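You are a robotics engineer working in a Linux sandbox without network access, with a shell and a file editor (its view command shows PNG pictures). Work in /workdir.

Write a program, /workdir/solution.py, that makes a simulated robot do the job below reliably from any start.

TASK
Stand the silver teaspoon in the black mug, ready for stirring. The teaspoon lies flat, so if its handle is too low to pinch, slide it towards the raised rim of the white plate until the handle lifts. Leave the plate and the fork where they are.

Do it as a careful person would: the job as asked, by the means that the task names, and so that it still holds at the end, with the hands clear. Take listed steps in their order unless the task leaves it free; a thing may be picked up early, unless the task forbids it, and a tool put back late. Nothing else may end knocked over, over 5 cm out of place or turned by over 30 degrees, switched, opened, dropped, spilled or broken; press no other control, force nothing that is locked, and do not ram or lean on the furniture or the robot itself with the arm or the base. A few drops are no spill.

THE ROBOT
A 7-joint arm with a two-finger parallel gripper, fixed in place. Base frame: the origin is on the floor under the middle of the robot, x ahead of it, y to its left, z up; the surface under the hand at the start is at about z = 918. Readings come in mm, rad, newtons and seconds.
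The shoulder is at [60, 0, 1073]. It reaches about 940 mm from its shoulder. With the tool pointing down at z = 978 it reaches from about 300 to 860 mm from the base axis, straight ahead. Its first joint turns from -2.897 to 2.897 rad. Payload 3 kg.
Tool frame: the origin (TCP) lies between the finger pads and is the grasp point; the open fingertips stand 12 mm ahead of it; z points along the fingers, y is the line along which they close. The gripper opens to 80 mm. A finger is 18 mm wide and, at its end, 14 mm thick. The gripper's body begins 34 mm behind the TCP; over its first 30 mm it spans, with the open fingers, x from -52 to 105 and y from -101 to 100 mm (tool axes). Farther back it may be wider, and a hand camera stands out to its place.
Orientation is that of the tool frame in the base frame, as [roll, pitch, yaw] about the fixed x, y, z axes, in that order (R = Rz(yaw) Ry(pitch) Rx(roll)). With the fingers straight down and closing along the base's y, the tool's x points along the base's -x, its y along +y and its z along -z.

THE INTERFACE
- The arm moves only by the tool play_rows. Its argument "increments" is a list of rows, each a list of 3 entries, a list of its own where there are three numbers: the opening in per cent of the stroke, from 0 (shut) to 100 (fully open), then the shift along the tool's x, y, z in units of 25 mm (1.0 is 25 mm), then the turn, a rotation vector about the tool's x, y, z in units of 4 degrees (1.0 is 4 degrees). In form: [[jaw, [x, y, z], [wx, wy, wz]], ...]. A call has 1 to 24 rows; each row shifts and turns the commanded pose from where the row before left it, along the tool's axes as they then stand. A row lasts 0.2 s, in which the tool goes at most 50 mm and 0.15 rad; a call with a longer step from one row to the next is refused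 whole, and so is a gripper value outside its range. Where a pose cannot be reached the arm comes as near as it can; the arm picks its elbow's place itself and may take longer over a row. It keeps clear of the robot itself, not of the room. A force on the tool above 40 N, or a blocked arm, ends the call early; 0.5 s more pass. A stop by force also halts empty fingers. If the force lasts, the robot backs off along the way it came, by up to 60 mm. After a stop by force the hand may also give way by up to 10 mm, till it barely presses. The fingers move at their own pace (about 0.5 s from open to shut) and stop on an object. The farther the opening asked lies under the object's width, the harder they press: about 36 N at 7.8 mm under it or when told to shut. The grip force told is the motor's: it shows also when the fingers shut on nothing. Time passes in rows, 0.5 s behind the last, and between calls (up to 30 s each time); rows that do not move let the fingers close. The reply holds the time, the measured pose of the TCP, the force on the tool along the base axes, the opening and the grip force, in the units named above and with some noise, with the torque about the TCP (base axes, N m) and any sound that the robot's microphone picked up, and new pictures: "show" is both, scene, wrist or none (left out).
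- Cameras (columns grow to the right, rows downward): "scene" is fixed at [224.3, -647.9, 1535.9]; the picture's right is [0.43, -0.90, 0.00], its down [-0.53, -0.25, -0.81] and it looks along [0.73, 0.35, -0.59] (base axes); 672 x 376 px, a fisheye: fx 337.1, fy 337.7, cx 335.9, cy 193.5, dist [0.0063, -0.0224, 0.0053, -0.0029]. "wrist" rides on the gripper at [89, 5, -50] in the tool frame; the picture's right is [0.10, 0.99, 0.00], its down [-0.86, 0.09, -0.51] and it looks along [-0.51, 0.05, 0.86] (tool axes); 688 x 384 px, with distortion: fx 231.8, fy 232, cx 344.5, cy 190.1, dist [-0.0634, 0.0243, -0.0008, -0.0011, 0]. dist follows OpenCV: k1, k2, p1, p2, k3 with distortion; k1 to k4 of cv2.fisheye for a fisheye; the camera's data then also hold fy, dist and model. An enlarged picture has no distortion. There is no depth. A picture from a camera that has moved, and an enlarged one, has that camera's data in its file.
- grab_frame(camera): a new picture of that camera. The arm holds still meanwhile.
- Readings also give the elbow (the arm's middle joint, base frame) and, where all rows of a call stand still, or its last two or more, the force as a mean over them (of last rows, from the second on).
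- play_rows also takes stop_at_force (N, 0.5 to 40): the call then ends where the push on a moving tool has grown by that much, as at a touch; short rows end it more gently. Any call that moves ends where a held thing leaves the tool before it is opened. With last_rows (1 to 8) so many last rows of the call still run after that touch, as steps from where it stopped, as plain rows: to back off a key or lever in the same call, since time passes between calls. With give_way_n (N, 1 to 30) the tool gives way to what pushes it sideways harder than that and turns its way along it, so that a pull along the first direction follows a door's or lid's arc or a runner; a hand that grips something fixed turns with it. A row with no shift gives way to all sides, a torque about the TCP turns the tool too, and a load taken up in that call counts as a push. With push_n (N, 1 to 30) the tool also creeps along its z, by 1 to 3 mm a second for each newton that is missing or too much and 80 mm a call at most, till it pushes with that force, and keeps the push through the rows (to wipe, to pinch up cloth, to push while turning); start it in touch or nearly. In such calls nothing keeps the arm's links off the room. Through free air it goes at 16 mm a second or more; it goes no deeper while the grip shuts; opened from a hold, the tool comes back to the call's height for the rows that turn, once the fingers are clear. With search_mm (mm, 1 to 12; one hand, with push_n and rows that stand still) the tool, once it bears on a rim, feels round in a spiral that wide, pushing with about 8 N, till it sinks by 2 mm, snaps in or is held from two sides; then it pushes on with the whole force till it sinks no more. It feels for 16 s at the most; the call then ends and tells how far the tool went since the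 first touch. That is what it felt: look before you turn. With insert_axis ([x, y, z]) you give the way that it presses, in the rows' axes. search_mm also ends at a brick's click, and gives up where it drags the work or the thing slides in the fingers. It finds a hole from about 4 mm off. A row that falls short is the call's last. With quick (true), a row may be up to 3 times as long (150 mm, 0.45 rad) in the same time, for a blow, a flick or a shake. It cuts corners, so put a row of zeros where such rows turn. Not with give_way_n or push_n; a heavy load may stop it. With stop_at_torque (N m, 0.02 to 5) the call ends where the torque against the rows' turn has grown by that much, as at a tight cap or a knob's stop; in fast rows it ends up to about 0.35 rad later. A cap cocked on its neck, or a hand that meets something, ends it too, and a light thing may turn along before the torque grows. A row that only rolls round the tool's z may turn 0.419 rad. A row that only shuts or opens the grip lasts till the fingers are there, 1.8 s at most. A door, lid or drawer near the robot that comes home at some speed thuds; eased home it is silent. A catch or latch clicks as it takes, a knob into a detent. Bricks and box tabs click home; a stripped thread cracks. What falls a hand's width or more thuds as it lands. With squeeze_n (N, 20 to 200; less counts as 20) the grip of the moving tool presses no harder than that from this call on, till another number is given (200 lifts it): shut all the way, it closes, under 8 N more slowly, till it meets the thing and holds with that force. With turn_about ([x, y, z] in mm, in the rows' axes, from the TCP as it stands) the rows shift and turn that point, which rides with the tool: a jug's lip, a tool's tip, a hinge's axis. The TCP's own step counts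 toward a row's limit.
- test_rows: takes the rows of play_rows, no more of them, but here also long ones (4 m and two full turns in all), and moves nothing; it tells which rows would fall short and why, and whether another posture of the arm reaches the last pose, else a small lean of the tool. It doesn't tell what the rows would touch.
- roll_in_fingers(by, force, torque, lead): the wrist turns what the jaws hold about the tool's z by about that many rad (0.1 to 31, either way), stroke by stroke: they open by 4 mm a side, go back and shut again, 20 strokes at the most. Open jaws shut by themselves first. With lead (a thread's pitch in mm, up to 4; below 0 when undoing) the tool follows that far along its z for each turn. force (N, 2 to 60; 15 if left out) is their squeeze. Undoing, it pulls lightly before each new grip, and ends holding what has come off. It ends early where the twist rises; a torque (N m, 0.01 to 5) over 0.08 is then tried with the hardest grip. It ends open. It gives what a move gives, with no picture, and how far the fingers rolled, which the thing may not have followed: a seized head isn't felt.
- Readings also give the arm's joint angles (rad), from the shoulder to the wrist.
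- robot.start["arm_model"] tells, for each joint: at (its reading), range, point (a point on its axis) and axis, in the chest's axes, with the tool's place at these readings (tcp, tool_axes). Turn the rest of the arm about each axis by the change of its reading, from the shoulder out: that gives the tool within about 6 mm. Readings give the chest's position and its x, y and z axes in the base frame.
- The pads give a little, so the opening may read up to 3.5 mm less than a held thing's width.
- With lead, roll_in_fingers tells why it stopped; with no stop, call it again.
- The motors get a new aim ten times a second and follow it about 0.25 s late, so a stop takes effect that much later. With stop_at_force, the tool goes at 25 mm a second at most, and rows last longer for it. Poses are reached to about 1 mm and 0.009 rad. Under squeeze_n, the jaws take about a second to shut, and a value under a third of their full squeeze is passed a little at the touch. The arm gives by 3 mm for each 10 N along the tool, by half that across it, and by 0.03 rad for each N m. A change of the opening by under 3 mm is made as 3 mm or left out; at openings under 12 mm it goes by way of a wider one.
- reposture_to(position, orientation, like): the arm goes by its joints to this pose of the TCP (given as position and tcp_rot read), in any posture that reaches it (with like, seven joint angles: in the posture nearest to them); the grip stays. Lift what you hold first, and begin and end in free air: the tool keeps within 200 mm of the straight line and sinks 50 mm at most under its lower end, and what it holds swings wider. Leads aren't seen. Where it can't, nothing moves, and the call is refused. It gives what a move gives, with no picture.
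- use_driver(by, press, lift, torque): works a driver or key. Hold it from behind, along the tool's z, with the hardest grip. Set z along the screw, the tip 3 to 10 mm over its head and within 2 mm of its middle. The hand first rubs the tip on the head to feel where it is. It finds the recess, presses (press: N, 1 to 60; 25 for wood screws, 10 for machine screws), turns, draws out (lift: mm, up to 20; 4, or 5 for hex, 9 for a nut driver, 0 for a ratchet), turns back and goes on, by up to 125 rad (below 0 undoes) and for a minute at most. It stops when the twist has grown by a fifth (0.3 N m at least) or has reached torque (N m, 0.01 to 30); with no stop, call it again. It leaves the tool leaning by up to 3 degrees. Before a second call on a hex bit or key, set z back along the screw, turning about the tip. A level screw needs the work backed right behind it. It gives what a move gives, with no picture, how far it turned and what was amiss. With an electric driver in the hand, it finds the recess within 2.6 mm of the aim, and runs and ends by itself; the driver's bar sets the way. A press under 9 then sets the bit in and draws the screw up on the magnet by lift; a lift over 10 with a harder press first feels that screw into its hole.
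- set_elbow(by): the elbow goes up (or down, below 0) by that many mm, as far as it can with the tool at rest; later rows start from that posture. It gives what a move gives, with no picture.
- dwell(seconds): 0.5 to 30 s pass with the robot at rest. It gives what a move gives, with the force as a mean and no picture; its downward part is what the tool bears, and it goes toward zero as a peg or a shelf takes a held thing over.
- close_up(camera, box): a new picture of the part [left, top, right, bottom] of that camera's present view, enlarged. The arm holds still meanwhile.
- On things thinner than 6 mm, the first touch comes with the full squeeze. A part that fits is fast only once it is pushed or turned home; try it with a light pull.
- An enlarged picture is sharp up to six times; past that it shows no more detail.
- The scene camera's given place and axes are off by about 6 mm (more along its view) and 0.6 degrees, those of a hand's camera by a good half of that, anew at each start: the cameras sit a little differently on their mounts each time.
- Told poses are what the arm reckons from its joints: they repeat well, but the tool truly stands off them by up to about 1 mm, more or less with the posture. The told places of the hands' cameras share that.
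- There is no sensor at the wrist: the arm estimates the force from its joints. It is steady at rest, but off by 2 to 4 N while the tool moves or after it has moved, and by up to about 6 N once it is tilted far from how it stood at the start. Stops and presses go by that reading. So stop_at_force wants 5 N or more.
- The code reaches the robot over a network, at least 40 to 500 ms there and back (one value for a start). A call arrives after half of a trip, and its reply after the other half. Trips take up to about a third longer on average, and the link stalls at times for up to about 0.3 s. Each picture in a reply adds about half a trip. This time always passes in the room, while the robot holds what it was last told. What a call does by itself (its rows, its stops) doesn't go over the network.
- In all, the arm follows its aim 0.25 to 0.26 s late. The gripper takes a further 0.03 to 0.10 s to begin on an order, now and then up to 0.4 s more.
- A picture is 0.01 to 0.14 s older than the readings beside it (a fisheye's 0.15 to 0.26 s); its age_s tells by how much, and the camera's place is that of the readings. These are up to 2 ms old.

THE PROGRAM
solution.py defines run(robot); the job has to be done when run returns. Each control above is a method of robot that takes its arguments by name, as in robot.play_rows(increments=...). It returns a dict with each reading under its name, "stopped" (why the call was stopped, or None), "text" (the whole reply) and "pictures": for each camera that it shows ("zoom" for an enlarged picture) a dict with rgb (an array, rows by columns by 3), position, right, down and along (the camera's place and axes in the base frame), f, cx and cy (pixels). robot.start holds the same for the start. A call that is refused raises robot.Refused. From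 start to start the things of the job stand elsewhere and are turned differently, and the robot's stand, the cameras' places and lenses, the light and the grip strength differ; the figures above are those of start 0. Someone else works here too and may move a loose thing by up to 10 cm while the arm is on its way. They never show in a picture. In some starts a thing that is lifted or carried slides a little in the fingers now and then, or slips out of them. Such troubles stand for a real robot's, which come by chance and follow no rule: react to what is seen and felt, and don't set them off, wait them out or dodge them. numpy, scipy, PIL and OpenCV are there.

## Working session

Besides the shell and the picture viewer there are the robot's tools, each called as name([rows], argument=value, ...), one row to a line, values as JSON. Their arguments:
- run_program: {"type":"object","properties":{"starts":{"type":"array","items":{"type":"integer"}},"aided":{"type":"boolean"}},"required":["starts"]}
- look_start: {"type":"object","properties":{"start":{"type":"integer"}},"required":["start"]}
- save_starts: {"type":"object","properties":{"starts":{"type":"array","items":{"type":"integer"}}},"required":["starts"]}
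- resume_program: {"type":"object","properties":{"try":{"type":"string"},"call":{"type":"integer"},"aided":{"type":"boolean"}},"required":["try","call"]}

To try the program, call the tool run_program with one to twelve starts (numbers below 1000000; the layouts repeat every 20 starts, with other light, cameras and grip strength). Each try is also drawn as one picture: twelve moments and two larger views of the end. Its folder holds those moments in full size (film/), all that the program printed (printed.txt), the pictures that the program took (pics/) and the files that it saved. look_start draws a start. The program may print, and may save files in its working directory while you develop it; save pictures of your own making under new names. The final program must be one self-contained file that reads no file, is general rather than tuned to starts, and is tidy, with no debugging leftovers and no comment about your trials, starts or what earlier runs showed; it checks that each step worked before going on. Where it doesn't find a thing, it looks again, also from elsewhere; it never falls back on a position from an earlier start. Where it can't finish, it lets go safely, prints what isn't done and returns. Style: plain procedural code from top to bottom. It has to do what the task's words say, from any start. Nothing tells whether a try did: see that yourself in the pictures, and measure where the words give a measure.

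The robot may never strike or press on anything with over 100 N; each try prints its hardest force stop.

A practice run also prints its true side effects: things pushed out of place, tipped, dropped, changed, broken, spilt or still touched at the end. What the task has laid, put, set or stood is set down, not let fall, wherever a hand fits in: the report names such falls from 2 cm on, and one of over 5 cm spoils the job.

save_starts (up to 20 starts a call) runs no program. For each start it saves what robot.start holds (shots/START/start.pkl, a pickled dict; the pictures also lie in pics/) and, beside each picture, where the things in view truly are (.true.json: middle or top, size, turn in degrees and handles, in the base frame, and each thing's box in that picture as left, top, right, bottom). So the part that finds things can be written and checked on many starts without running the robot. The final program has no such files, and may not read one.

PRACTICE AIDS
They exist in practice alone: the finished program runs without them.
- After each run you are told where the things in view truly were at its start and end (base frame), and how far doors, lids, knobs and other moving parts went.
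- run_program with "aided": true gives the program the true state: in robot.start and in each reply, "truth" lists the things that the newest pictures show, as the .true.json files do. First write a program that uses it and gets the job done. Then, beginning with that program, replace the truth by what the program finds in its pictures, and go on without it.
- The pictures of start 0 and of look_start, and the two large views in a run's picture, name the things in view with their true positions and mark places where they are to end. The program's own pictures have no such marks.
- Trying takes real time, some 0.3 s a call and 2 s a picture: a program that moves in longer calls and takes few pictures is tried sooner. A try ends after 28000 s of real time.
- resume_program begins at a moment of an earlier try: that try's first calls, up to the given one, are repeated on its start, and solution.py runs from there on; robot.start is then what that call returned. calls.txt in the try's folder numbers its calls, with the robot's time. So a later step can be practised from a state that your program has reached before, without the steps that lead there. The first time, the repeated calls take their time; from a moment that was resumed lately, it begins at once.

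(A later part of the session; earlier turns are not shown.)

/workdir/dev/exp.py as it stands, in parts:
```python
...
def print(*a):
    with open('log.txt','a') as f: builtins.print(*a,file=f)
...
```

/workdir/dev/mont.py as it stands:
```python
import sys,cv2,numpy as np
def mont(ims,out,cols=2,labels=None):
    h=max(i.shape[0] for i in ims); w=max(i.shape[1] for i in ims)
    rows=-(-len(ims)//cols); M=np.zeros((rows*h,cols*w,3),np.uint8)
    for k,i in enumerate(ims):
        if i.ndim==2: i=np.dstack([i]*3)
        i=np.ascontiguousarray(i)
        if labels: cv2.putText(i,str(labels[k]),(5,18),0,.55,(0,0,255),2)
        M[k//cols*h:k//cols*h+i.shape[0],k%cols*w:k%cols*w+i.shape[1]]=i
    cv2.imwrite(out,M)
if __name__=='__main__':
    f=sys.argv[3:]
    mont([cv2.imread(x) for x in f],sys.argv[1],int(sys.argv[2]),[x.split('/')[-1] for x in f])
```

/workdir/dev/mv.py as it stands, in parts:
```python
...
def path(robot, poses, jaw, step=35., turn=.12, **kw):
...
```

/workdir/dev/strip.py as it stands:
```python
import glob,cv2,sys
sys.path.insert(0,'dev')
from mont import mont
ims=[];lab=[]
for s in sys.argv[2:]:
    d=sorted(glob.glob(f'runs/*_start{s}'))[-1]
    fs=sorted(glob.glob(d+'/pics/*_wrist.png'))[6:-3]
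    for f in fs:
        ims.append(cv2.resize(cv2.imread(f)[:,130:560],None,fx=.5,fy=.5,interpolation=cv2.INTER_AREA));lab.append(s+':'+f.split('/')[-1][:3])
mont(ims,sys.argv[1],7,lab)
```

run_program(starts=[13412,14513,15614,16715,17816,18917,19018,20119], aided=false)

```text
start 13412: the program ran to its end; ended at 103 s after 57 calls; force stops 0; side effects: none; picture: runs/025_start13412/film.png
truly, at the start (base frame, mm): teaspoon middle [555.0, 194.0, 925.0], turned -5.0 degrees; mug middle [520.0, 446.0, 959.0], turned -18.0 degrees; side plate middle [555.0, 194.0, 921.0], turned -5.0 degrees; fork middle [501.0, -87.0, 923.0], turned 50.0 degrees
truly, at the end (base frame, mm): teaspoon middle [515.0, 470.0, 982.0], turned -130.0 degrees; mug middle [520.0, 446.0, 959.0], turned -18.0 degrees; side plate middle [555.0, 194.0, 921.0], turned -5.0 degrees; second corner drawer middle [528.0, 377.0, 765.0], slid to 0.0 (shut 0.0, open 380.0)
truly, parts that move: second corner drawer slides from 0 (shut) to 380 (open) mm: 0 at the start, 0 to 0 on the way, 0 at the end
The teaspoon stands in the mug.

start 14513: the program ran to its end; ended at 113 s after 57 calls; force stops 0; side effects: none; picture: runs/025_start14513/film.png
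truly, at the start (base frame, mm): teaspoon middle [432.0, 290.0, 930.0], turned 6.0 degrees; mug middle [306.0, 532.0, 964.0], turned -78.0 degrees; side plate middle [432.0, 290.0, 926.0], turned 6.0 degrees; fork middle [427.0, -19.0, 927.0], turned -42.0 degrees
truly, at the end (base frame, mm): teaspoon middle [309.0, 568.0, 986.0], turned -110.0 degrees; mug middle [306.0, 532.0, 964.0], turned -78.0 degrees; side plate middle [432.0, 290.0, 926.0], turned 6.0 degrees
truly, parts that move: first corner drawer slides from 0 (shut) to 380 (open) mm: 0 at the start, 0 to 0 on the way, 0 at the end; second corner drawer slides from 0 (shut) to 380 (open) mm: 0 at the start, 0 to 0 on the way, 0 at the end
The teaspoon stands in the mug.

start 15614: the program ran to its end; ended at 103 s after 57 calls; force stops 0; side effects: none; picture: runs/025_start15614/film.png
truly, at the start (base frame, mm): teaspoon middle [522.0, 177.0, 930.0], turned -4.0 degrees; mug middle [516.0, 488.0, 964.0], turned 126.0 degrees; side plate middle [522.0, 177.0, 927.0], turned -4.0 degrees; bamboo stand middle [763.0, 56.0, 1023.0], turned 34.0 degrees
truly, at the end (base frame, mm): teaspoon middle [542.0, 490.0, 988.0], turned -135.0 degrees; mug middle [516.0, 488.0, 964.0], turned 126.0 degrees; side plate middle [522.0, 177.0, 927.0], turned -4.0 degrees
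truly, parts that move: second corner drawer slides from 0 (shut) to 380 (open) mm: 0 at the start, 0 to 0 on the way, 0 at the end; rice cooker lever turns from 0 (shut) to 12 (open) degrees: 0 at the start, 0 to 0 on the way, 0 at the end
The teaspoon stands in the mug.

start 16715: the program ran to its end; ended at 115 s after 56 calls; force stops 0; side effects: none; picture: runs/025_start16715/film.png
truly, at the start (base frame, mm): teaspoon middle [489.0, 198.0, 931.0], turned 5.0 degrees; mug middle [568.0, 463.0, 966.0], turned -111.0 degrees; side plate middle [489.0, 198.0, 928.0], turned 5.0 degrees; fork middle [547.0, -4.0, 929.0], turned -3.0 degrees
truly, at the end (base frame, mm): teaspoon middle [595.0, 488.0, 989.0], turned -160.0 degrees; mug middle [568.0, 463.0, 966.0], turned -111.0 degrees; side plate middle [489.0, 198.0, 928.0], turned 5.0 degrees
truly, parts that move: second corner drawer slides from 0 (shut) to 380 (open) mm: 0 at the start, 0 to 0 on the way, 0 at the end
The teaspoon stands in the mug.

start 17816: the program ran to its end; ended at 105 s after 56 calls; force stops 0; side effects: none; picture: runs/025_start17816/film.png
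truly, at the start (base frame, mm): teaspoon middle [495.0, 42.0, 922.0], turned -6.0 degrees; mug middle [518.0, 482.0, 956.0], turned -3.0 degrees; side plate middle [495.0, 42.0, 919.0], turned -6.0 degrees
truly, at the end (base frame, mm): teaspoon middle [517.0, 497.0, 980.0], turned -143.0 degrees; mug middle [518.0, 482.0, 956.0], turned -3.0 degrees; side plate middle [495.0, 42.0, 919.0], turned -6.0 degrees
truly, parts that move: second corner drawer slides from 0 (shut) to 380 (open) mm: 0 at the start, 0 to 0 on the way, 0 at the end; rice cooker lever turns from 0 (shut) to 12 (open) degrees: 0 at the start, 0 to 0 on the way, 0 at the end
The teaspoon stands in the mug.

start 18917: the program ran to its end; ended at 134 s after 65 calls; force stops 0; side effects: none; picture: runs/025_start18917/film.png
truly, at the start (base frame, mm): teaspoon middle [490.0, 405.0, 919.0], turned 0.0 degrees; mug middle [415.0, 746.0, 953.0], turned -148.0 degrees; side plate middle [490.0, 405.0, 915.0], turned 0.0 degrees
truly, at the end (base frame, mm): teaspoon middle [442.0, 775.0, 976.0], turned -128.0 degrees; mug middle [415.0, 746.0, 953.0], turned -148.0 degrees; side plate middle [490.0, 405.0, 915.0], turned 0.0 degrees
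truly, parts that move: rice cooker lever turns from 0 (shut) to 12 (open) degrees: 0 at the start, 0 to 0 on the way, 0 at the end
The teaspoon stands in the mug.

start 19018: the program ran to its end; ended at 124 s after 65 calls; force stops 0; side effects: none; picture: runs/025_start19018/film.png
truly, at the start (base frame, mm): teaspoon middle [622.0, 196.0, 922.0], turned -6.0 degrees; mug middle [714.0, 441.0, 957.0], turned 178.0 degrees; side plate middle [622.0, 196.0, 919.0], turned -6.0 degrees; fork middle [569.0, -14.0, 920.0], turned -23.0 degrees; bamboo stand middle [794.0, 58.0, 1020.0], turned -53.0 degrees
truly, at the end (base frame, mm): teaspoon middle [751.0, 448.0, 979.0], turned -158.0 degrees; mug middle [714.0, 441.0, 957.0], turned 178.0 degrees; side plate middle [622.0, 196.0, 919.0], turned -6.0 degrees; second corner drawer middle [546.0, 385.0, 762.0], slid to 0.0 (shut 0.0, open 380.0); rice cooker plug middle [907.0, 531.0, 920.0], turned 117.0 degrees
truly, parts that move: first corner drawer slides from 0 (shut) to 380 (open) mm: 0 at the start, 0 to 0 on the way, 0 at the end; second corner drawer slides from 0 (shut) to 380 (open) mm: 0 at the start, 0 to 0 on the way, 0 at the end; rice cooker lever turns from 0 (shut) to 12 (open) degrees: 0 at the start, 0 to 0 on the way, 0 at the end
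The teaspoon stands in the mug.

start 20119: the program ran to its end; ended at 169 s after 72 calls; force stops 0; side effects: none; picture: runs/025_start20119/film.png
truly, at the start (base frame, mm): teaspoon middle [607.0, -447.0, 927.0], turned -7.0 degrees; mug middle [718.0, 33.0, 961.0], turned 16.0 degrees; side plate middle [607.0, -447.0, 924.0], turned -7.0 degrees
truly, at the end (base frame, mm): teaspoon middle [719.0, 40.0, 985.0], turned -147.0 degrees; mug middle [718.0, 33.0, 961.0], turned 16.0 degrees; side plate middle [607.0, -447.0, 924.0], turned -7.0 degrees; rice cooker lever middle [874.0, 109.0, 964.0], turned to 0.0 degrees (shut 0.0, open 12.0); rice cooker lid middle [968.0, 127.0, 1059.0], turned -7.0 degrees; rice cooker pot middle [968.0, 127.0, 993.0], turned -7.0 degrees
truly, parts that move: rice cooker lever turns from 0 (shut) to 12 (open) degrees: 0 at the start, 0 to 0 on the way, 0 at the end; third corner drawer slides from 0 (shut) to 380 (open) mm: 0 at the start, 0 to 0 on the way, 0 at the end; second corner drawer slides from 0 (shut) to 380 (open) mm: 0 at the start, 0 to 0 on the way, 0 at the end; first corner drawer slides from 0 (shut) to 380 (open) mm: 0 at the start, 0 to 0 on the way, 0 at the end
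The teaspoon stands in the mug.
```

```bash
cd /workdir && cp solution.py dev/final_solution.txt && python - <<'E'
import glob,cv2,sys
sys.path.insert(0,'dev')
from mont import mont
ims=[];lab=[]
for d in sorted(glob.glob('runs/02[45]_start*')):
    f=sorted(glob.glob(d+'/pics/*_wrist.png'))[-1]
    im=cv2.imread(f)[80:320,220:470]
    ims.append(im);lab.append(d.split('start')[1])
    print(d,len(glob.glob(d+'/pics/*.png')))
mont(ims,'/tmp/ends2.png',5,lab)
E
python dev/strip.py /tmp/e.png 5604 20119
for s in 022_start84 022_start89 023_start90 023_start92 023_start93 023_start98 024_start5604 025_start20119; do echo $s; awk '{k=($4=="play_rows")?"":(($4=="grab_frame")?"G":"Z"); printf "%s:%s%.1f ", $1,k,$2-t; t=$2} END{print ""}' runs/$s/calls.txt; done
```

```text
runs/024_start10109 23
runs/024_start11210 23
runs/024_start1200 23
runs/024_start12311 23
runs/024_start2301 23
runs/024_start3402 23
runs/024_start4503 27
runs/024_start5604 42
runs/024_start6705 23
runs/024_start7806 23
runs/024_start8907 23
runs/024_start9008 23
runs/025_start13412 23
runs/025_start14513 23
runs/025_start15614 23
runs/025_start16715 23
runs/025_start17816 23
runs/025_start18917 27
runs/025_start19018 27
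runs/025_start20119 28
022_start84
1:2.0 2:G0.2 3:2.8 4:G0.1 5:2.9 6:G0.1 7:5.3 8:G0.1 9:3.4 10:G0.2 11:3.1 12:G0.1 13:3.1 14:G0.1 15:3.2 16:G0.1 17:7.2 18:2.3 19:2.2 20:G0.2 21:4.3 22:G0.1 23:Z1.7 24:3.1 25:G0.2 26:Z1.0 27:3.0 28:3.6 29:G0.1 30:2.3 31:3.9 32:0.9 33:1.0 34:4.3 35:1.5 36:2.0 37:2.4 38:G0.2 39:Z1.6 40:3.2 41:G0.1 42:Z1.0 43:6.2 44:3.8 45:3.7 46:G0.1 47:2.8 48:1.0 49:1.6 50:1.4 51:5.5 52:1.8 53:G0.1 54:Z1.0 55:3.1 56:G0.2 57:Z0.2 58:6.2 59:4.2 60:3.7 61:G0.1 62:3.0 63:1.0 64:2.9 65:G0.1 66:5.8 67:0.8 68:3.0 69:G0.2 70:2.8 71:G0.1 72:1.2 73:3.2 74:G0.2 75:2.3 76:4.8 77:1.0 78:1.7 79:2.4 80:G0.1 81:3.9 82:G0.2 
022_start89
1:2.4 2:G0.4 3:3.3 4:G0.6 5:3.3 6:G0.5 7:3.5 8:G0.5 9:4.0 10:G0.5 11:3.3 12:G0.5 13:Z1.7 14:3.6 15:G0.5 16:Z1.2 17:3.8 18:3.8 19:G0.4 20:2.9 21:4.2 22:1.1 23:1.4 24:5.4 25:1.4 26:2.4 27:3.4 28:G0.5 29:Z2.0 30:3.6 31:G0.5 32:Z1.3 33:6.8 34:4.2 35:4.0 36:G0.5 37:3.2 38:1.4 39:1.7 40:2.0 41:5.8 42:G0.4 43:Z2.1 44:3.6 45:G0.5 46:Z1.4 47:6.7 48:4.1 49:3.8 50:G0.5 51:3.4 52:1.5 53:3.2 54:G0.5 55:5.2 56:2.4 57:G0.5 58:3.3 59:G0.5 60:1.6 61:3.6 62:G0.4 63:2.9 64:4.3 65:1.4 66:2.2 67:4.1 68:G0.5 69:5.5 70:G0.5 
023_start90
1:2.0 2:G0.1 3:3.0 4:G0.1 5:2.9 6:G0.1 7:4.8 8:G0.1 9:4.5 10:G0.2 11:3.1 12:G0.1 13:Z1.3 14:3.1 15:G0.2 16:Z0.6 17:4.3 18:3.7 19:G0.1 20:2.5 21:3.9 22:0.8 23:1.1 24:4.3 25:1.0 26:2.0 27:2.1 28:G0.1 29:Z1.6 30:3.3 31:G0.1 32:Z0.8 33:6.4 34:2.6 35:3.4 36:G0.2 37:2.9 38:1.0 39:2.3 40:1.0 41:5.5 42:1.8 43:G0.2 44:Z1.7 45:3.1 46:G0.2 47:Z1.0 48:4.7 49:3.4 50:G0.2 51:2.3 52:2.8 53:1.1 54:1.5 55:1.0 56:1.8 57:1.8 58:G0.2 59:Z1.8 60:3.2 61:G0.1 62:Z1.1 63:4.5 64:3.6 65:G0.2 66:2.3 67:2.8 68:1.1 69:2.5 70:0.8 71:2.0 72:1.6 73:G0.2 74:Z0.9 75:3.1 76:G0.1 77:Z0.3 78:6.2 79:2.6 80:3.5 81:G0.1 82:2.7 83:1.0 84:3.0 85:G0.1 86:5.9 87:3.1 88:3.1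 89:5.4 90:1.0 91:G0.2 92:2.5 93:G0.1 94:Z0.7 95:2.1 96:G0.1 97:Z0.2 98:6.4 99:3.5 100:G0.1 101:2.5 102:4.0 103:1.1 104:0.8 105:1.0 106:6.2 107:6.3 108:3.4 109:1.4 110:2.3 111:3.4 112:G0.1 113:Z1.0 114:3.5 115:G0.1 116:Z0.3 117:5.2 118:3.4 119:G0.1 120:2.8 121:1.0 122:1.7 123:2.3 124:3.2 125:G0.1 126:Z1.1 127:3.4 128:G0.2 129:Z0.2 130:6.2 131:3.4 132:3.6 133:G0.2 134:2.9 135:1.0 136:1.5 137:1.6 138:4.4 139:G0.1 140:Z1.1 141:3.1 142:G0.1 143:Z0.2 144:6.2 145:2.6 146:3.5 147:G0.1 148:2.9 149:1.1 150:3.2 151:G0.1 152:4.1 153:3.0 154:G0.1 155:2.8 156:G0.1 157:1.1 158:3.3 159:G0.1 160:2.4 161:5.1 162:1.0 163:1.9 164:2.7 165:G0.2 166:3.5 167:G0.1 168:2.2 169:G0.1 
023_start92
1:1.8 2:G0.1 3:2.8 4:G0.2 5:2.8 6:G0.2 7:6.1 8:G0.1 9:3.3 10:G0.2 11:3.1 12:G0.1 13:Z1.4 14:3.2 15:G0.1 16:Z0.7 17:3.7 18:3.6 19:G0.2 20:2.5 21:4.0 22:0.8 23:1.0 24:4.4 25:1.0 26:2.1 27:2.2 28:G0.1 29:Z1.5 30:3.0 31:G0.1 32:Z0.8 33:6.3 34:1.1 35:3.4 36:G0.1 37:3.0 38:1.0 39:2.2 40:1.0 41:4.5 42:G0.1 43:Z1.8 44:2.9 45:G0.2 46:Z1.0 47:3.3 48:3.6 49:G0.2 50:2.3 51:2.9 52:1.0 53:2.6 54:1.2 55:2.1 56:2.2 57:G0.1 58:Z2.0 59:3.2 60:G0.1 61:Z1.2 62:6.3 63:2.0 64:3.5 65:G0.1 66:2.7 67:1.1 68:2.2 69:0.8 70:4.7 71:G0.1 72:Z1.0 73:3.3 74:G0.1 75:Z0.2 76:6.3 77:2.1 78:3.4 79:G0.1 80:3.0 81:1.0 82:1.7 83:1.6 84:5.4 85:2.7 86:G0.1 87:Z1.0 88:3.2 89:G0.1 90:Z0.2 91:6.3 92:1.9 93:3.4 94:G0.2 95:2.9 96:1.0 97:3.0 98:G0.2 99:5.7 100:1.7 101:1.4 102:G0.1 103:2.9 104:G0.1 105:1.2 106:3.2 107:G0.2 108:2.4 109:4.5 110:1.0 111:1.7 112:2.8 113:G0.1 114:3.6 115:G0.2 
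023_start93
1:2.7 2:G0.2 3:3.1 4:G0.2 5:3.0 6:G0.3 7:6.7 8:G0.3 9:3.5 10:G0.2 11:2.9 12:G0.3 13:Z1.5 14:3.2 15:G0.2 16:Z0.9 17:3.5 18:3.6 19:G0.2 20:2.6 21:3.9 22:0.9 23:1.2 24:4.4 25:1.2 26:2.2 27:2.2 28:G0.3 29:Z1.7 30:3.3 31:G0.3 32:Z0.9 33:6.5 34:3.4 35:3.8 36:G0.2 37:3.0 38:1.2 39:1.4 40:1.8 41:5.6 42:2.4 43:G0.2 44:Z2.1 45:3.3 46:G0.3 47:Z1.1 48:6.5 49:3.4 50:3.8 51:G0.2 52:3.0 53:1.1 54:3.0 55:G0.2 56:6.0 57:2.0 58:G0.3 59:3.0 60:G0.2 61:1.4 62:3.3 63:G0.3 64:2.6 65:4.7 66:1.2 67:1.7 68:2.8 69:G0.3 70:4.8 71:G0.2 
023_start98
1:2.0 2:G0.1 3:2.9 4:G0.0 5:3.0 6:G0.1 7:4.5 8:G0.1 9:3.9 10:G0.0 11:3.0 12:G0.1 13:3.1 14:G0.1 15:3.1 16:G0.1 17:7.3 18:1.2 19:G0.1 20:3.4 21:G0.1 22:Z1.6 23:3.0 24:G0.1 25:Z0.8 26:3.9 27:3.5 28:G0.1 29:2.3 30:4.1 31:0.8 32:1.0 33:4.3 34:1.0 35:2.0 36:2.8 37:G0.0 38:Z1.7 39:3.0 40:G0.1 41:Z1.1 42:6.3 43:1.0 44:3.3 45:G0.1 46:2.9 47:1.0 48:2.4 49:0.8 50:4.2 51:G0.1 52:Z0.9 53:3.1 54:G0.1 55:Z0.2 56:6.2 57:1.8 58:3.4 59:G0.1 60:2.9 61:0.9 62:3.0 63:G0.1 64:5.3 65:1.4 66:G0.1 67:2.8 68:G0.1 69:1.1 70:3.0 71:G0.1 72:2.5 73:4.5 74:1.0 75:1.8 76:2.8 77:G0.1 78:3.7 79:G0.1 
024_start5604
1:1.8 2:G0.0 3:2.8 4:G0.1 5:2.7 6:G0.1 7:4.8 8:G0.1 9:3.3 10:G0.1 11:2.9 12:G0.1 13:3.0 14:G0.0 15:3.1 16:G0.0 17:7.1 18:2.4 19:G0.0 20:4.7 21:G0.1 22:Z1.5 23:3.0 24:G0.1 25:Z0.8 26:3.1 27:3.6 28:G0.0 29:2.4 30:3.9 31:1.0 32:4.3 33:0.9 34:2.2 35:2.3 36:G0.1 37:Z1.7 38:3.0 39:G0.1 40:Z0.9 41:6.1 42:3.8 43:3.3 44:G0.1 45:2.8 46:1.0 47:1.3 48:1.5 49:5.4 50:1.7 51:G0.1 52:Z0.9 53:3.0 54:G0.1 55:Z0.1 56:6.2 57:3.7 58:3.4 59:G0.0 60:2.9 61:0.9 62:2.1 63:0.9 64:3.8 65:G0.0 66:Z0.9 67:3.0 68:G0.1 69:Z0.1 70:2.6 71:3.4 72:G0.1 73:2.4 74:2.8 75:0.9 76:2.2 77:0.8 78:1.9 79:2.6 80:G0.1 81:Z0.8 82:3.1 83:G0.0 84:Z0.1 85:6.2 86:3.5 87:3.4 88:G0.0 89:2.7 90:0.9 91:2.8 92:G0.0 93:5.7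 94:2.9 95:G0.1 96:2.7 97:G0.1 98:1.0 99:2.9 100:G0.1 101:2.5 102:4.8 103:0.9 104:1.6 105:2.9 106:G0.0 107:4.7 108:G0.0 
025_start20119
1:2.7 2:G0.3 3:3.1 4:G0.2 5:5.4 6:G0.3 7:6.4 8:G0.2 9:4.8 10:G0.3 11:5.2 12:G0.3 13:Z1.4 14:3.2 15:G0.3 16:Z0.9 17:4.9 18:3.6 19:G0.3 20:2.6 21:4.3 22:1.0 23:1.2 24:4.5 25:1.2 26:2.2 27:2.6 28:G0.3 29:Z1.6 30:3.2 31:G0.3 32:Z1.0 33:6.5 34:3.0 35:3.6 36:G0.3 37:3.0 38:1.2 39:1.7 40:1.9 41:5.7 42:1.9 43:G0.3 44:Z2.0 45:3.4 46:G0.3 47:Z1.4 48:6.5 49:2.3 50:3.9 51:G0.3 52:3.2 53:1.1 54:4.2 55:G0.2 56:6.9 57:3.0 58:3.2 59:G0.3 60:3.1 61:G0.3 62:1.4 63:3.2 64:G0.3 65:2.6 66:5.1 67:1.2 68:2.1 69:2.8 70:G0.3 71:4.6 72:G0.3 
```

View /tmp/ends2.png

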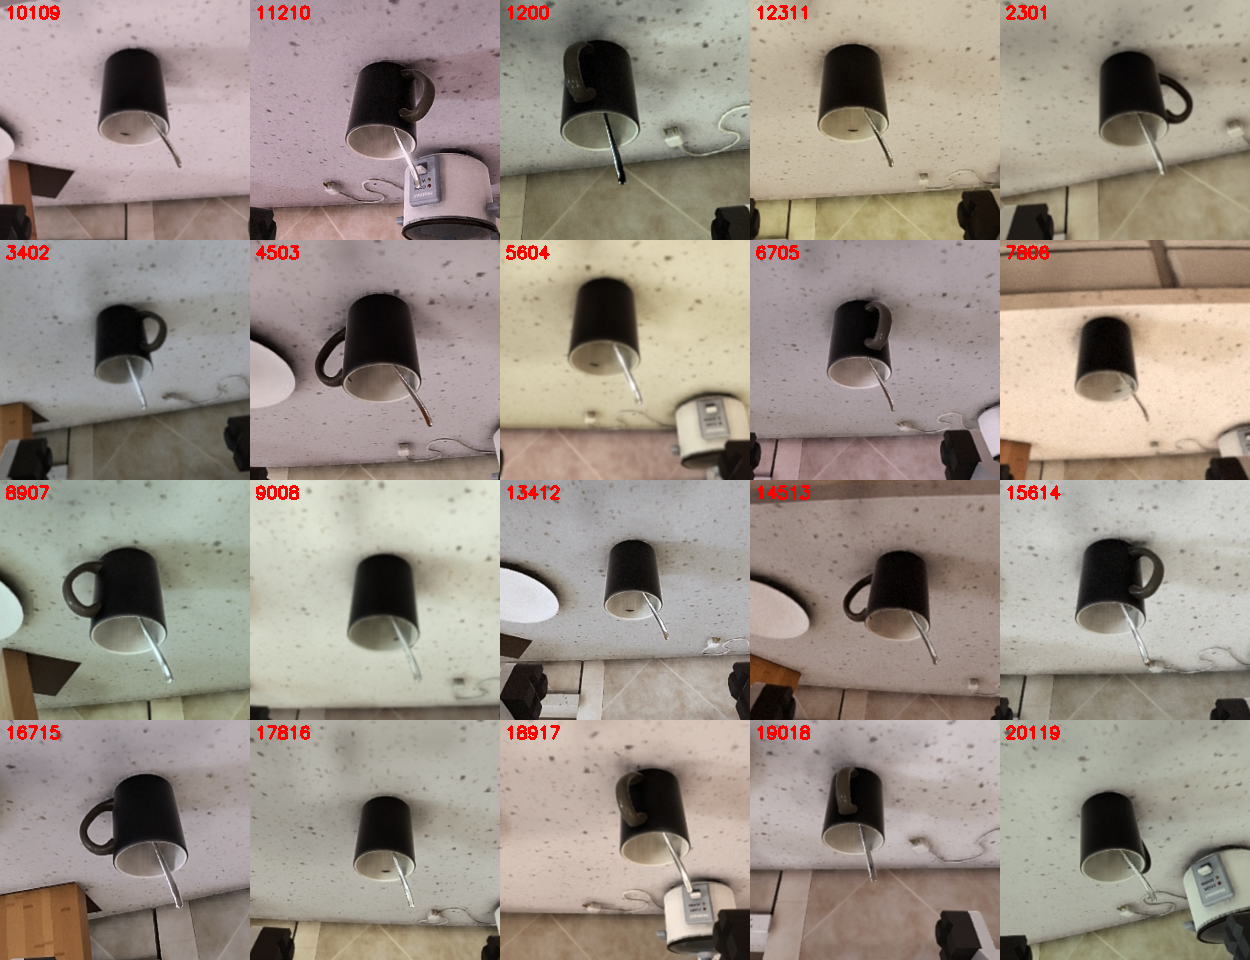

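View /tmp/e.png

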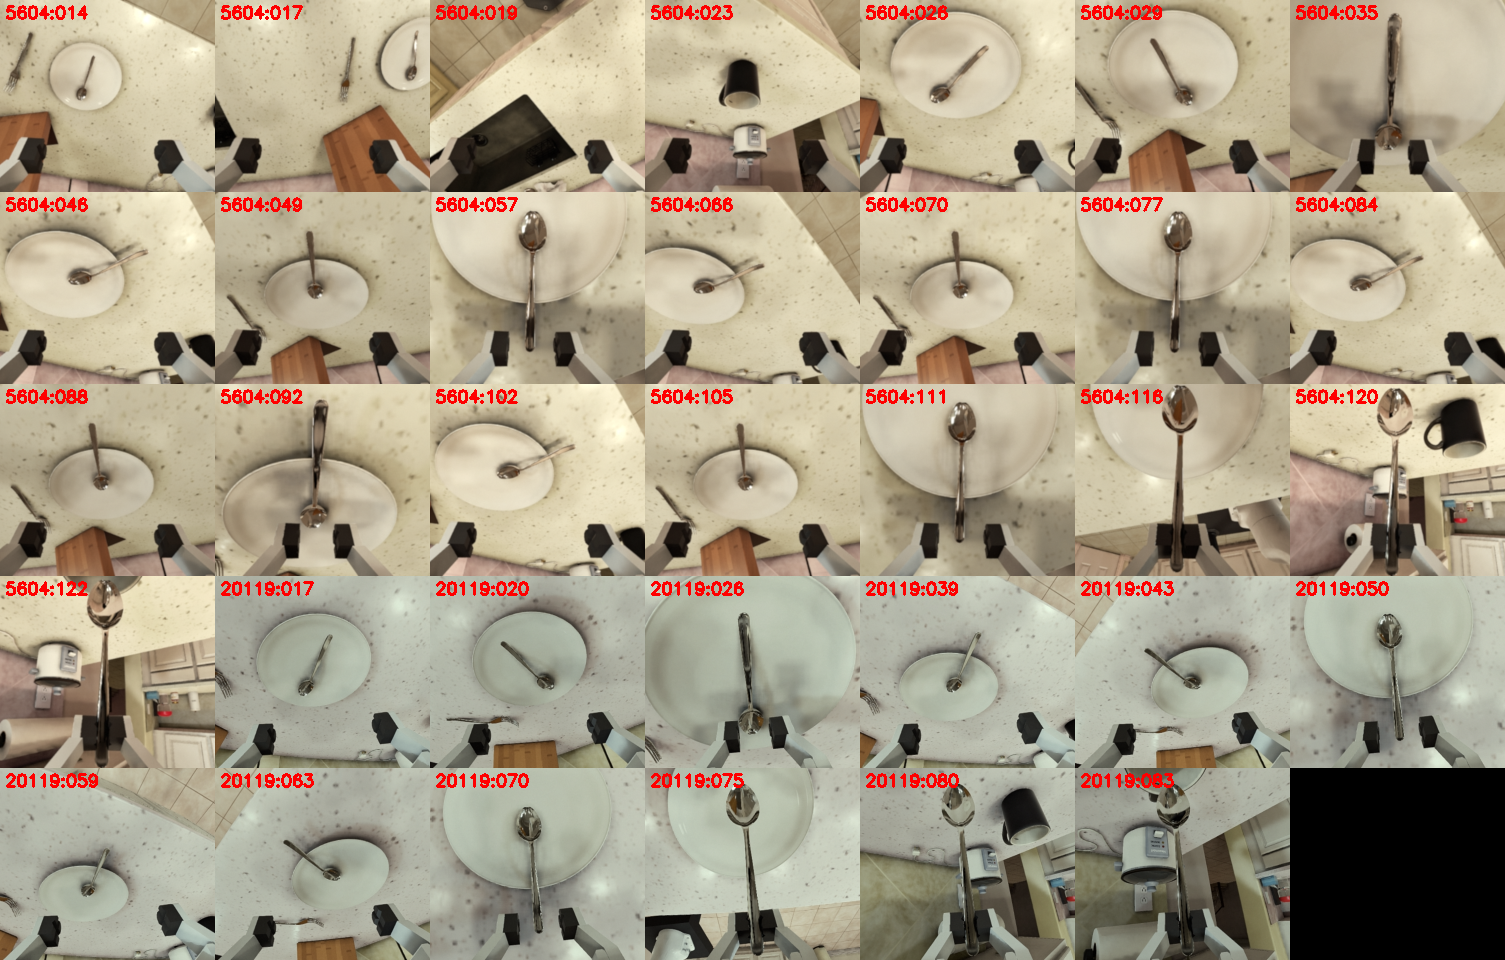

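```bash
cd /workdir && cmp solution.py dev/final_solution.txt && cat > solution.py <<'E'
def run(robot):
    s = robot.start
    print("STOPPED:", s.get("stopped"), "| z", s["position"][2], "| width", s["gripper_width"])
E
```

```text
(no output)
```

resume_program(try="022_start84", call=49)

```text
start 84: the program ran to its end; ended at 99 s after 0 calls; force stops 0; side effects: none; picture: runs/026_start84/film.png
truly, at the start (base frame, mm): teaspoon middle [441.0, 211.0, 937.0], turned 4.0 degrees; mug middle [366.0, 686.0, 971.0], turned -17.0 degrees; side plate middle [441.0, 211.0, 934.0], turned 4.0 degrees
truly, at the end (base frame, mm): teaspoon middle [370.0, 230.0, 943.0], turned -14.0 degrees; mug middle [366.0, 686.0, 971.0], turned -17.0 degrees; side plate middle [441.0, 211.0, 934.0], turned 4.0 degrees; fork middle [473.0, 24.0, 935.0], turned -9.0 degrees; second corner drawer middle [424.0, 437.0, 777.0], slid to 0.0 (shut 0.0, open 380.0); first corner drawer middle [452.0, 8.0, 777.0], slid to 0.0 (shut 0.0, open 380.0); bamboo stand middle [717.0, 75.0, 1044.0], turned 30.0 degrees
truly, parts that move: first corner drawer slides from 0 (shut) to 380 (open) mm: 0 at the start, 0 to 0 on the way, 0 at the end; second corner drawer slides from 0 (shut) to 380 (open) mm: 0 at the start, 0 to 0 on the way, 0 at the end
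STOPPED: stopped in row 5: the held thing left the tool; the commanded pose is now the measured one | z 996.6 | width 0.0
```

resume_program(try="022_start89", call=39)

```text
start 89: the program ran to its end; ended at 90 s after 0 calls; force stops 0; side effects: none; picture: runs/027_start89/film.png
truly, at the start (base frame, mm): teaspoon middle [504.0, 26.0, 921.0], turned 0.0 degrees; mug middle [423.0, 353.0, 955.0], turned -27.0 degrees; side plate middle [504.0, 26.0, 917.0], turned 0.0 degrees; bamboo stand middle [772.0, 43.0, 1031.0], turned 56.0 degrees; fork middle [496.0, -293.0, 919.0], turned -31.0 degrees
truly, at the end (base frame, mm): teaspoon middle [447.0, 75.0, 927.0], turned -40.0 degrees; mug middle [423.0, 353.0, 955.0], turned -27.0 degrees; side plate middle [504.0, 26.0, 917.0], turned 0.0 degrees; first corner drawer middle [502.0, -43.0, 761.0], slid to 0.0 (shut 0.0, open 380.0); bamboo stand middle [772.0, 43.0, 1031.0], turned 56.0 degrees; second corner drawer middle [498.0, 387.0, 761.0], slid to 0.0 (shut 0.0, open 380.0); fork middle [496.0, -293.0, 919.0], turned -31.0 degrees
truly, parts that move: first corner drawer slides from 0 (shut) to 380 (open) mm: 0 at the start, 0 to 0 on the way, 0 at the end; second corner drawer slides from 0 (shut) to 380 (open) mm: 0 at the start, 0 to 0 on the way, 0 at the end
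STOPPED: stopped in row 5: the held thing left the tool; the commanded pose is now the measured one | z 972.9 | width 0.0
```

resume_program(try="023_start90", call=88)

```text
start 90: the program ran to its end; ended at 176 s after 0 calls; force stops 0; side effects: none; picture: runs/028_start90/film.png
truly, at the start (base frame, mm): teaspoon middle [642.0, -402.0, 934.0], turned -5.0 degrees; mug middle [708.0, 73.0, 968.0], turned 113.0 degrees; side plate middle [642.0, -402.0, 930.0], turned -5.0 degrees
truly, at the end (base frame, mm): teaspoon middle [756.0, -88.0, 941.0], turned -151.0 degrees; mug middle [708.0, 73.0, 968.0], turned 113.0 degrees; side plate middle [642.0, -402.0, 930.0], turned -5.0 degrees; rice cooker lever middle [879.0, 46.0, 970.0], turned to 0.0 degrees (shut 0.0, open 12.0); rice cooker lid middle [971.0, 68.0, 1066.0], turned -5.0 degrees; rice cooker plug middle [995.0, -205.0, 931.0], turned 90.0 degrees; rice cooker pot middle [971.0, 68.0, 1000.0], turned -5.0 degrees; rice cooker middle [967.0, 67.0, 981.0], turned -77.0 degrees; third corner drawer middle [676.0, 23.0, 774.0], slid to 0.0 (shut 0.0, open 380.0); paper towel roll middle [1065.0, 85.0, 1227.0], turned -5.0 degrees; rice cooker cord middle [1073.0, -71.0, 925.0]
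truly, parts that move: rice cooker lever turns from 0 (shut) to 12 (open) degrees: 0 at the start, 0 to 0 on the way, 0 at the end; third corner drawer slides from 0 (shut) to 380 (open) mm: 0 at the start, 0 to 0 on the way, 0 at the end; second corner drawer slides from 0 (shut) to 380 (open) mm: 0 at the start, 0 to 0 on the way, 0 at the end
STOPPED: stopped in row 11: the held thing left the tool; the commanded pose is now the measured one | z 1155.9 | width 0.0
```

resume_program(try="023_start92", call=39)

```text
start 92: the program ran to its end; ended at 74 s after 0 calls; force stops 0; side effects: none; picture: runs/029_start92/film.png
truly, at the start (base frame, mm): teaspoon middle [555.0, 194.0, 925.0], turned -5.0 degrees; mug middle [520.0, 446.0, 959.0], turned -18.0 degrees; side plate middle [555.0, 194.0, 921.0], turned -5.0 degrees
truly, at the end (base frame, mm): teaspoon middle [495.0, 199.0, 931.0], turned -6.0 degrees; mug middle [520.0, 446.0, 959.0], turned -18.0 degrees; side plate middle [555.0, 194.0, 921.0], turned -5.0 degrees; fork middle [501.0, -87.0, 923.0], turned 50.0 degrees; bamboo stand middle [816.0, -20.0, 1022.0], turned 46.0 degrees
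truly, parts that move: second corner drawer slides from 0 (shut) to 380 (open) mm: 0 at the start, 0 to 0 on the way, 0 at the end; first corner drawer slides from 0 (shut) to 380 (open) mm: 0 at the start, 0 to 0 on the way, 0 at the end
STOPPED: stopped in row 9: the held thing left the tool; the commanded pose is now the measured one | z 1026.0 | width 0.0
```

resume_program(try="023_start93", call=39)

```text
start 93: the program ran to its end; ended at 81 s after 0 calls; force stops 0; side effects: none; picture: runs/030_start93/film.png
truly, at the start (base frame, mm): teaspoon middle [432.0, 290.0, 930.0], turned 6.0 degrees; mug middle [306.0, 532.0, 964.0], turned -78.0 degrees; side plate middle [432.0, 290.0, 926.0], turned 6.0 degrees
truly, at the end (base frame, mm): teaspoon middle [356.0, 291.0, 936.0], turned 0.0 degrees; mug middle [306.0, 532.0, 964.0], turned -78.0 degrees; side plate middle [432.0, 290.0, 926.0], turned 6.0 degrees; fork middle [427.0, -19.0, 927.0], turned -42.0 degrees
truly, parts that move: first corner drawer slides from 0 (shut) to 380 (open) mm: 0 at the start, 0 to 0 on the way, 0 at the end; second corner drawer slides from 0 (shut) to 380 (open) mm: 0 at the start, 0 to 0 on the way, 0 at the end
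STOPPED: stopped in row 4: the held thing left the tool; the commanded pose is now the measured one | z 980.5 | width 0.0
```

resume_program(try="023_start98", call=48)

```text
start 98: the program ran to its end; ended at 92 s after 0 calls; force stops 0; side effects: none; picture: runs/031_start98/film.png
truly, at the start (base frame, mm): teaspoon middle [622.0, 196.0, 922.0], turned -6.0 degrees; mug middle [714.0, 441.0, 957.0], turned 178.0 degrees; side plate middle [622.0, 196.0, 919.0], turned -6.0 degrees; fork middle [569.0, -14.0, 920.0], turned -23.0 degrees
truly, at the end (base frame, mm): teaspoon middle [559.0, 206.0, 929.0], turned -11.0 degrees; mug middle [714.0, 441.0, 957.0], turned 178.0 degrees; side plate middle [622.0, 196.0, 919.0], turned -6.0 degrees; fork middle [569.0, -14.0, 920.0], turned -23.0 degrees; bamboo stand middle [794.0, 58.0, 1020.0], turned -53.0 degrees; second corner drawer middle [546.0, 385.0, 762.0], slid to 0.0 (shut 0.0, open 380.0); first corner drawer middle [502.0, -43.0, 762.0], slid to 0.0 (shut 0.0, open 380.0)
truly, parts that move: first corner drawer slides from 0 (shut) to 380 (open) mm: 0 at the start, 0 to 0 on the way, 0 at the end; second corner drawer slides from 0 (shut) to 380 (open) mm: 0 at the start, 0 to 0 on the way, 0 at the end
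STOPPED: stopped in row 9: the held thing left the tool; the commanded pose is now the measured one | z 1033.6 | width 0.0
```

resume_program(try="024_start5604", call=47)

```text
start 5604: the program ran to its end; ended at 92 s after 0 calls; force stops 0; side effects: none; picture: runs/032_start5604/film.png
truly, at the start (base frame, mm): teaspoon middle [441.0, 211.0, 937.0], turned 4.0 degrees; mug middle [366.0, 686.0, 971.0], turned -17.0 degrees; side plate middle [441.0, 211.0, 934.0], turned 4.0 degrees
truly, at the end (base frame, mm): teaspoon middle [365.0, 231.0, 943.0], turned -15.0 degrees; mug middle [366.0, 686.0, 971.0], turned -17.0 degrees; side plate middle [441.0, 212.0, 934.0], turned 4.0 degrees; fork middle [473.0, 24.0, 935.0], turned -9.0 degrees; bamboo stand middle [717.0, 75.0, 1044.0], turned 30.0 degrees
truly, parts that move: first corner drawer slides from 0 (shut) to 380 (open) mm: 0 at the start, 0 to 0 on the way, 0 at the end; second corner drawer slides from 0 (shut) to 380 (open) mm: 0 at the start, 0 to 0 on the way, 0 at the end
STOPPED: stopped in row 4: the held thing left the tool; the commanded pose is now the measured one | z 989.7 | width 0.0
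```

resume_program(try="025_start20119", call=39)

```text
start 20119: the program ran to its end; ended at 89 s after 0 calls; force stops 0; side effects: none; picture: runs/033_start20119/film.png
truly, at the start (base frame, mm): teaspoon middle [607.0, -447.0, 927.0], turned -7.0 degrees; mug middle [718.0, 33.0, 961.0], turned 16.0 degrees; side plate middle [607.0, -447.0, 924.0], turned -7.0 degrees
truly, at the end (base frame, mm): teaspoon middle [533.0, -441.0, 933.0], turned -5.0 degrees; mug middle [718.0, 33.0, 961.0], turned 16.0 degrees; side plate middle [607.0, -447.0, 924.0], turned -7.0 degrees; fork middle [629.0, -667.0, 926.0], turned 40.0 degrees
truly, parts that move: third corner drawer slides from 0 (shut) to 380 (open) mm: 0 at the start, 0 to 0 on the way, 0 at the end; second corner drawer slides from 0 (shut) to 380 (open) mm: 0 at the start, 0 to 0 on the way, 0 at the end; first corner drawer slides from 0 (shut) to 380 (open) mm: 0 at the start, 0 to 0 on the way, 0 at the end
STOPPED: stopped in row 5: the held thing left the tool; the commanded pose is now the measured one | z 980.0 | width 0.0
```

```bash
cd /workdir && cp dev/final_solution.txt solution.py && for d in runs/022_start80 runs/025_start20119; do cmp solution.py $d/solution.py && echo same; done; python -m py_compile solution.py && wc -l solution.py; grep -c "" runs/02[2-5]_*/printed.txt | cut -d: -f2 | sort | uniq -c; tail -5 solution.py
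```

```text
same
same
1082 solution.py
     40 1
        with suppress(robot.Refused):
            if holding(job) and "tip" in job:
                lay_back(job)
            withdraw(job)
    print("The teaspoon stands in the mug." if trouble is None else f"The teaspoon is not in the mug: {trouble}.")
```

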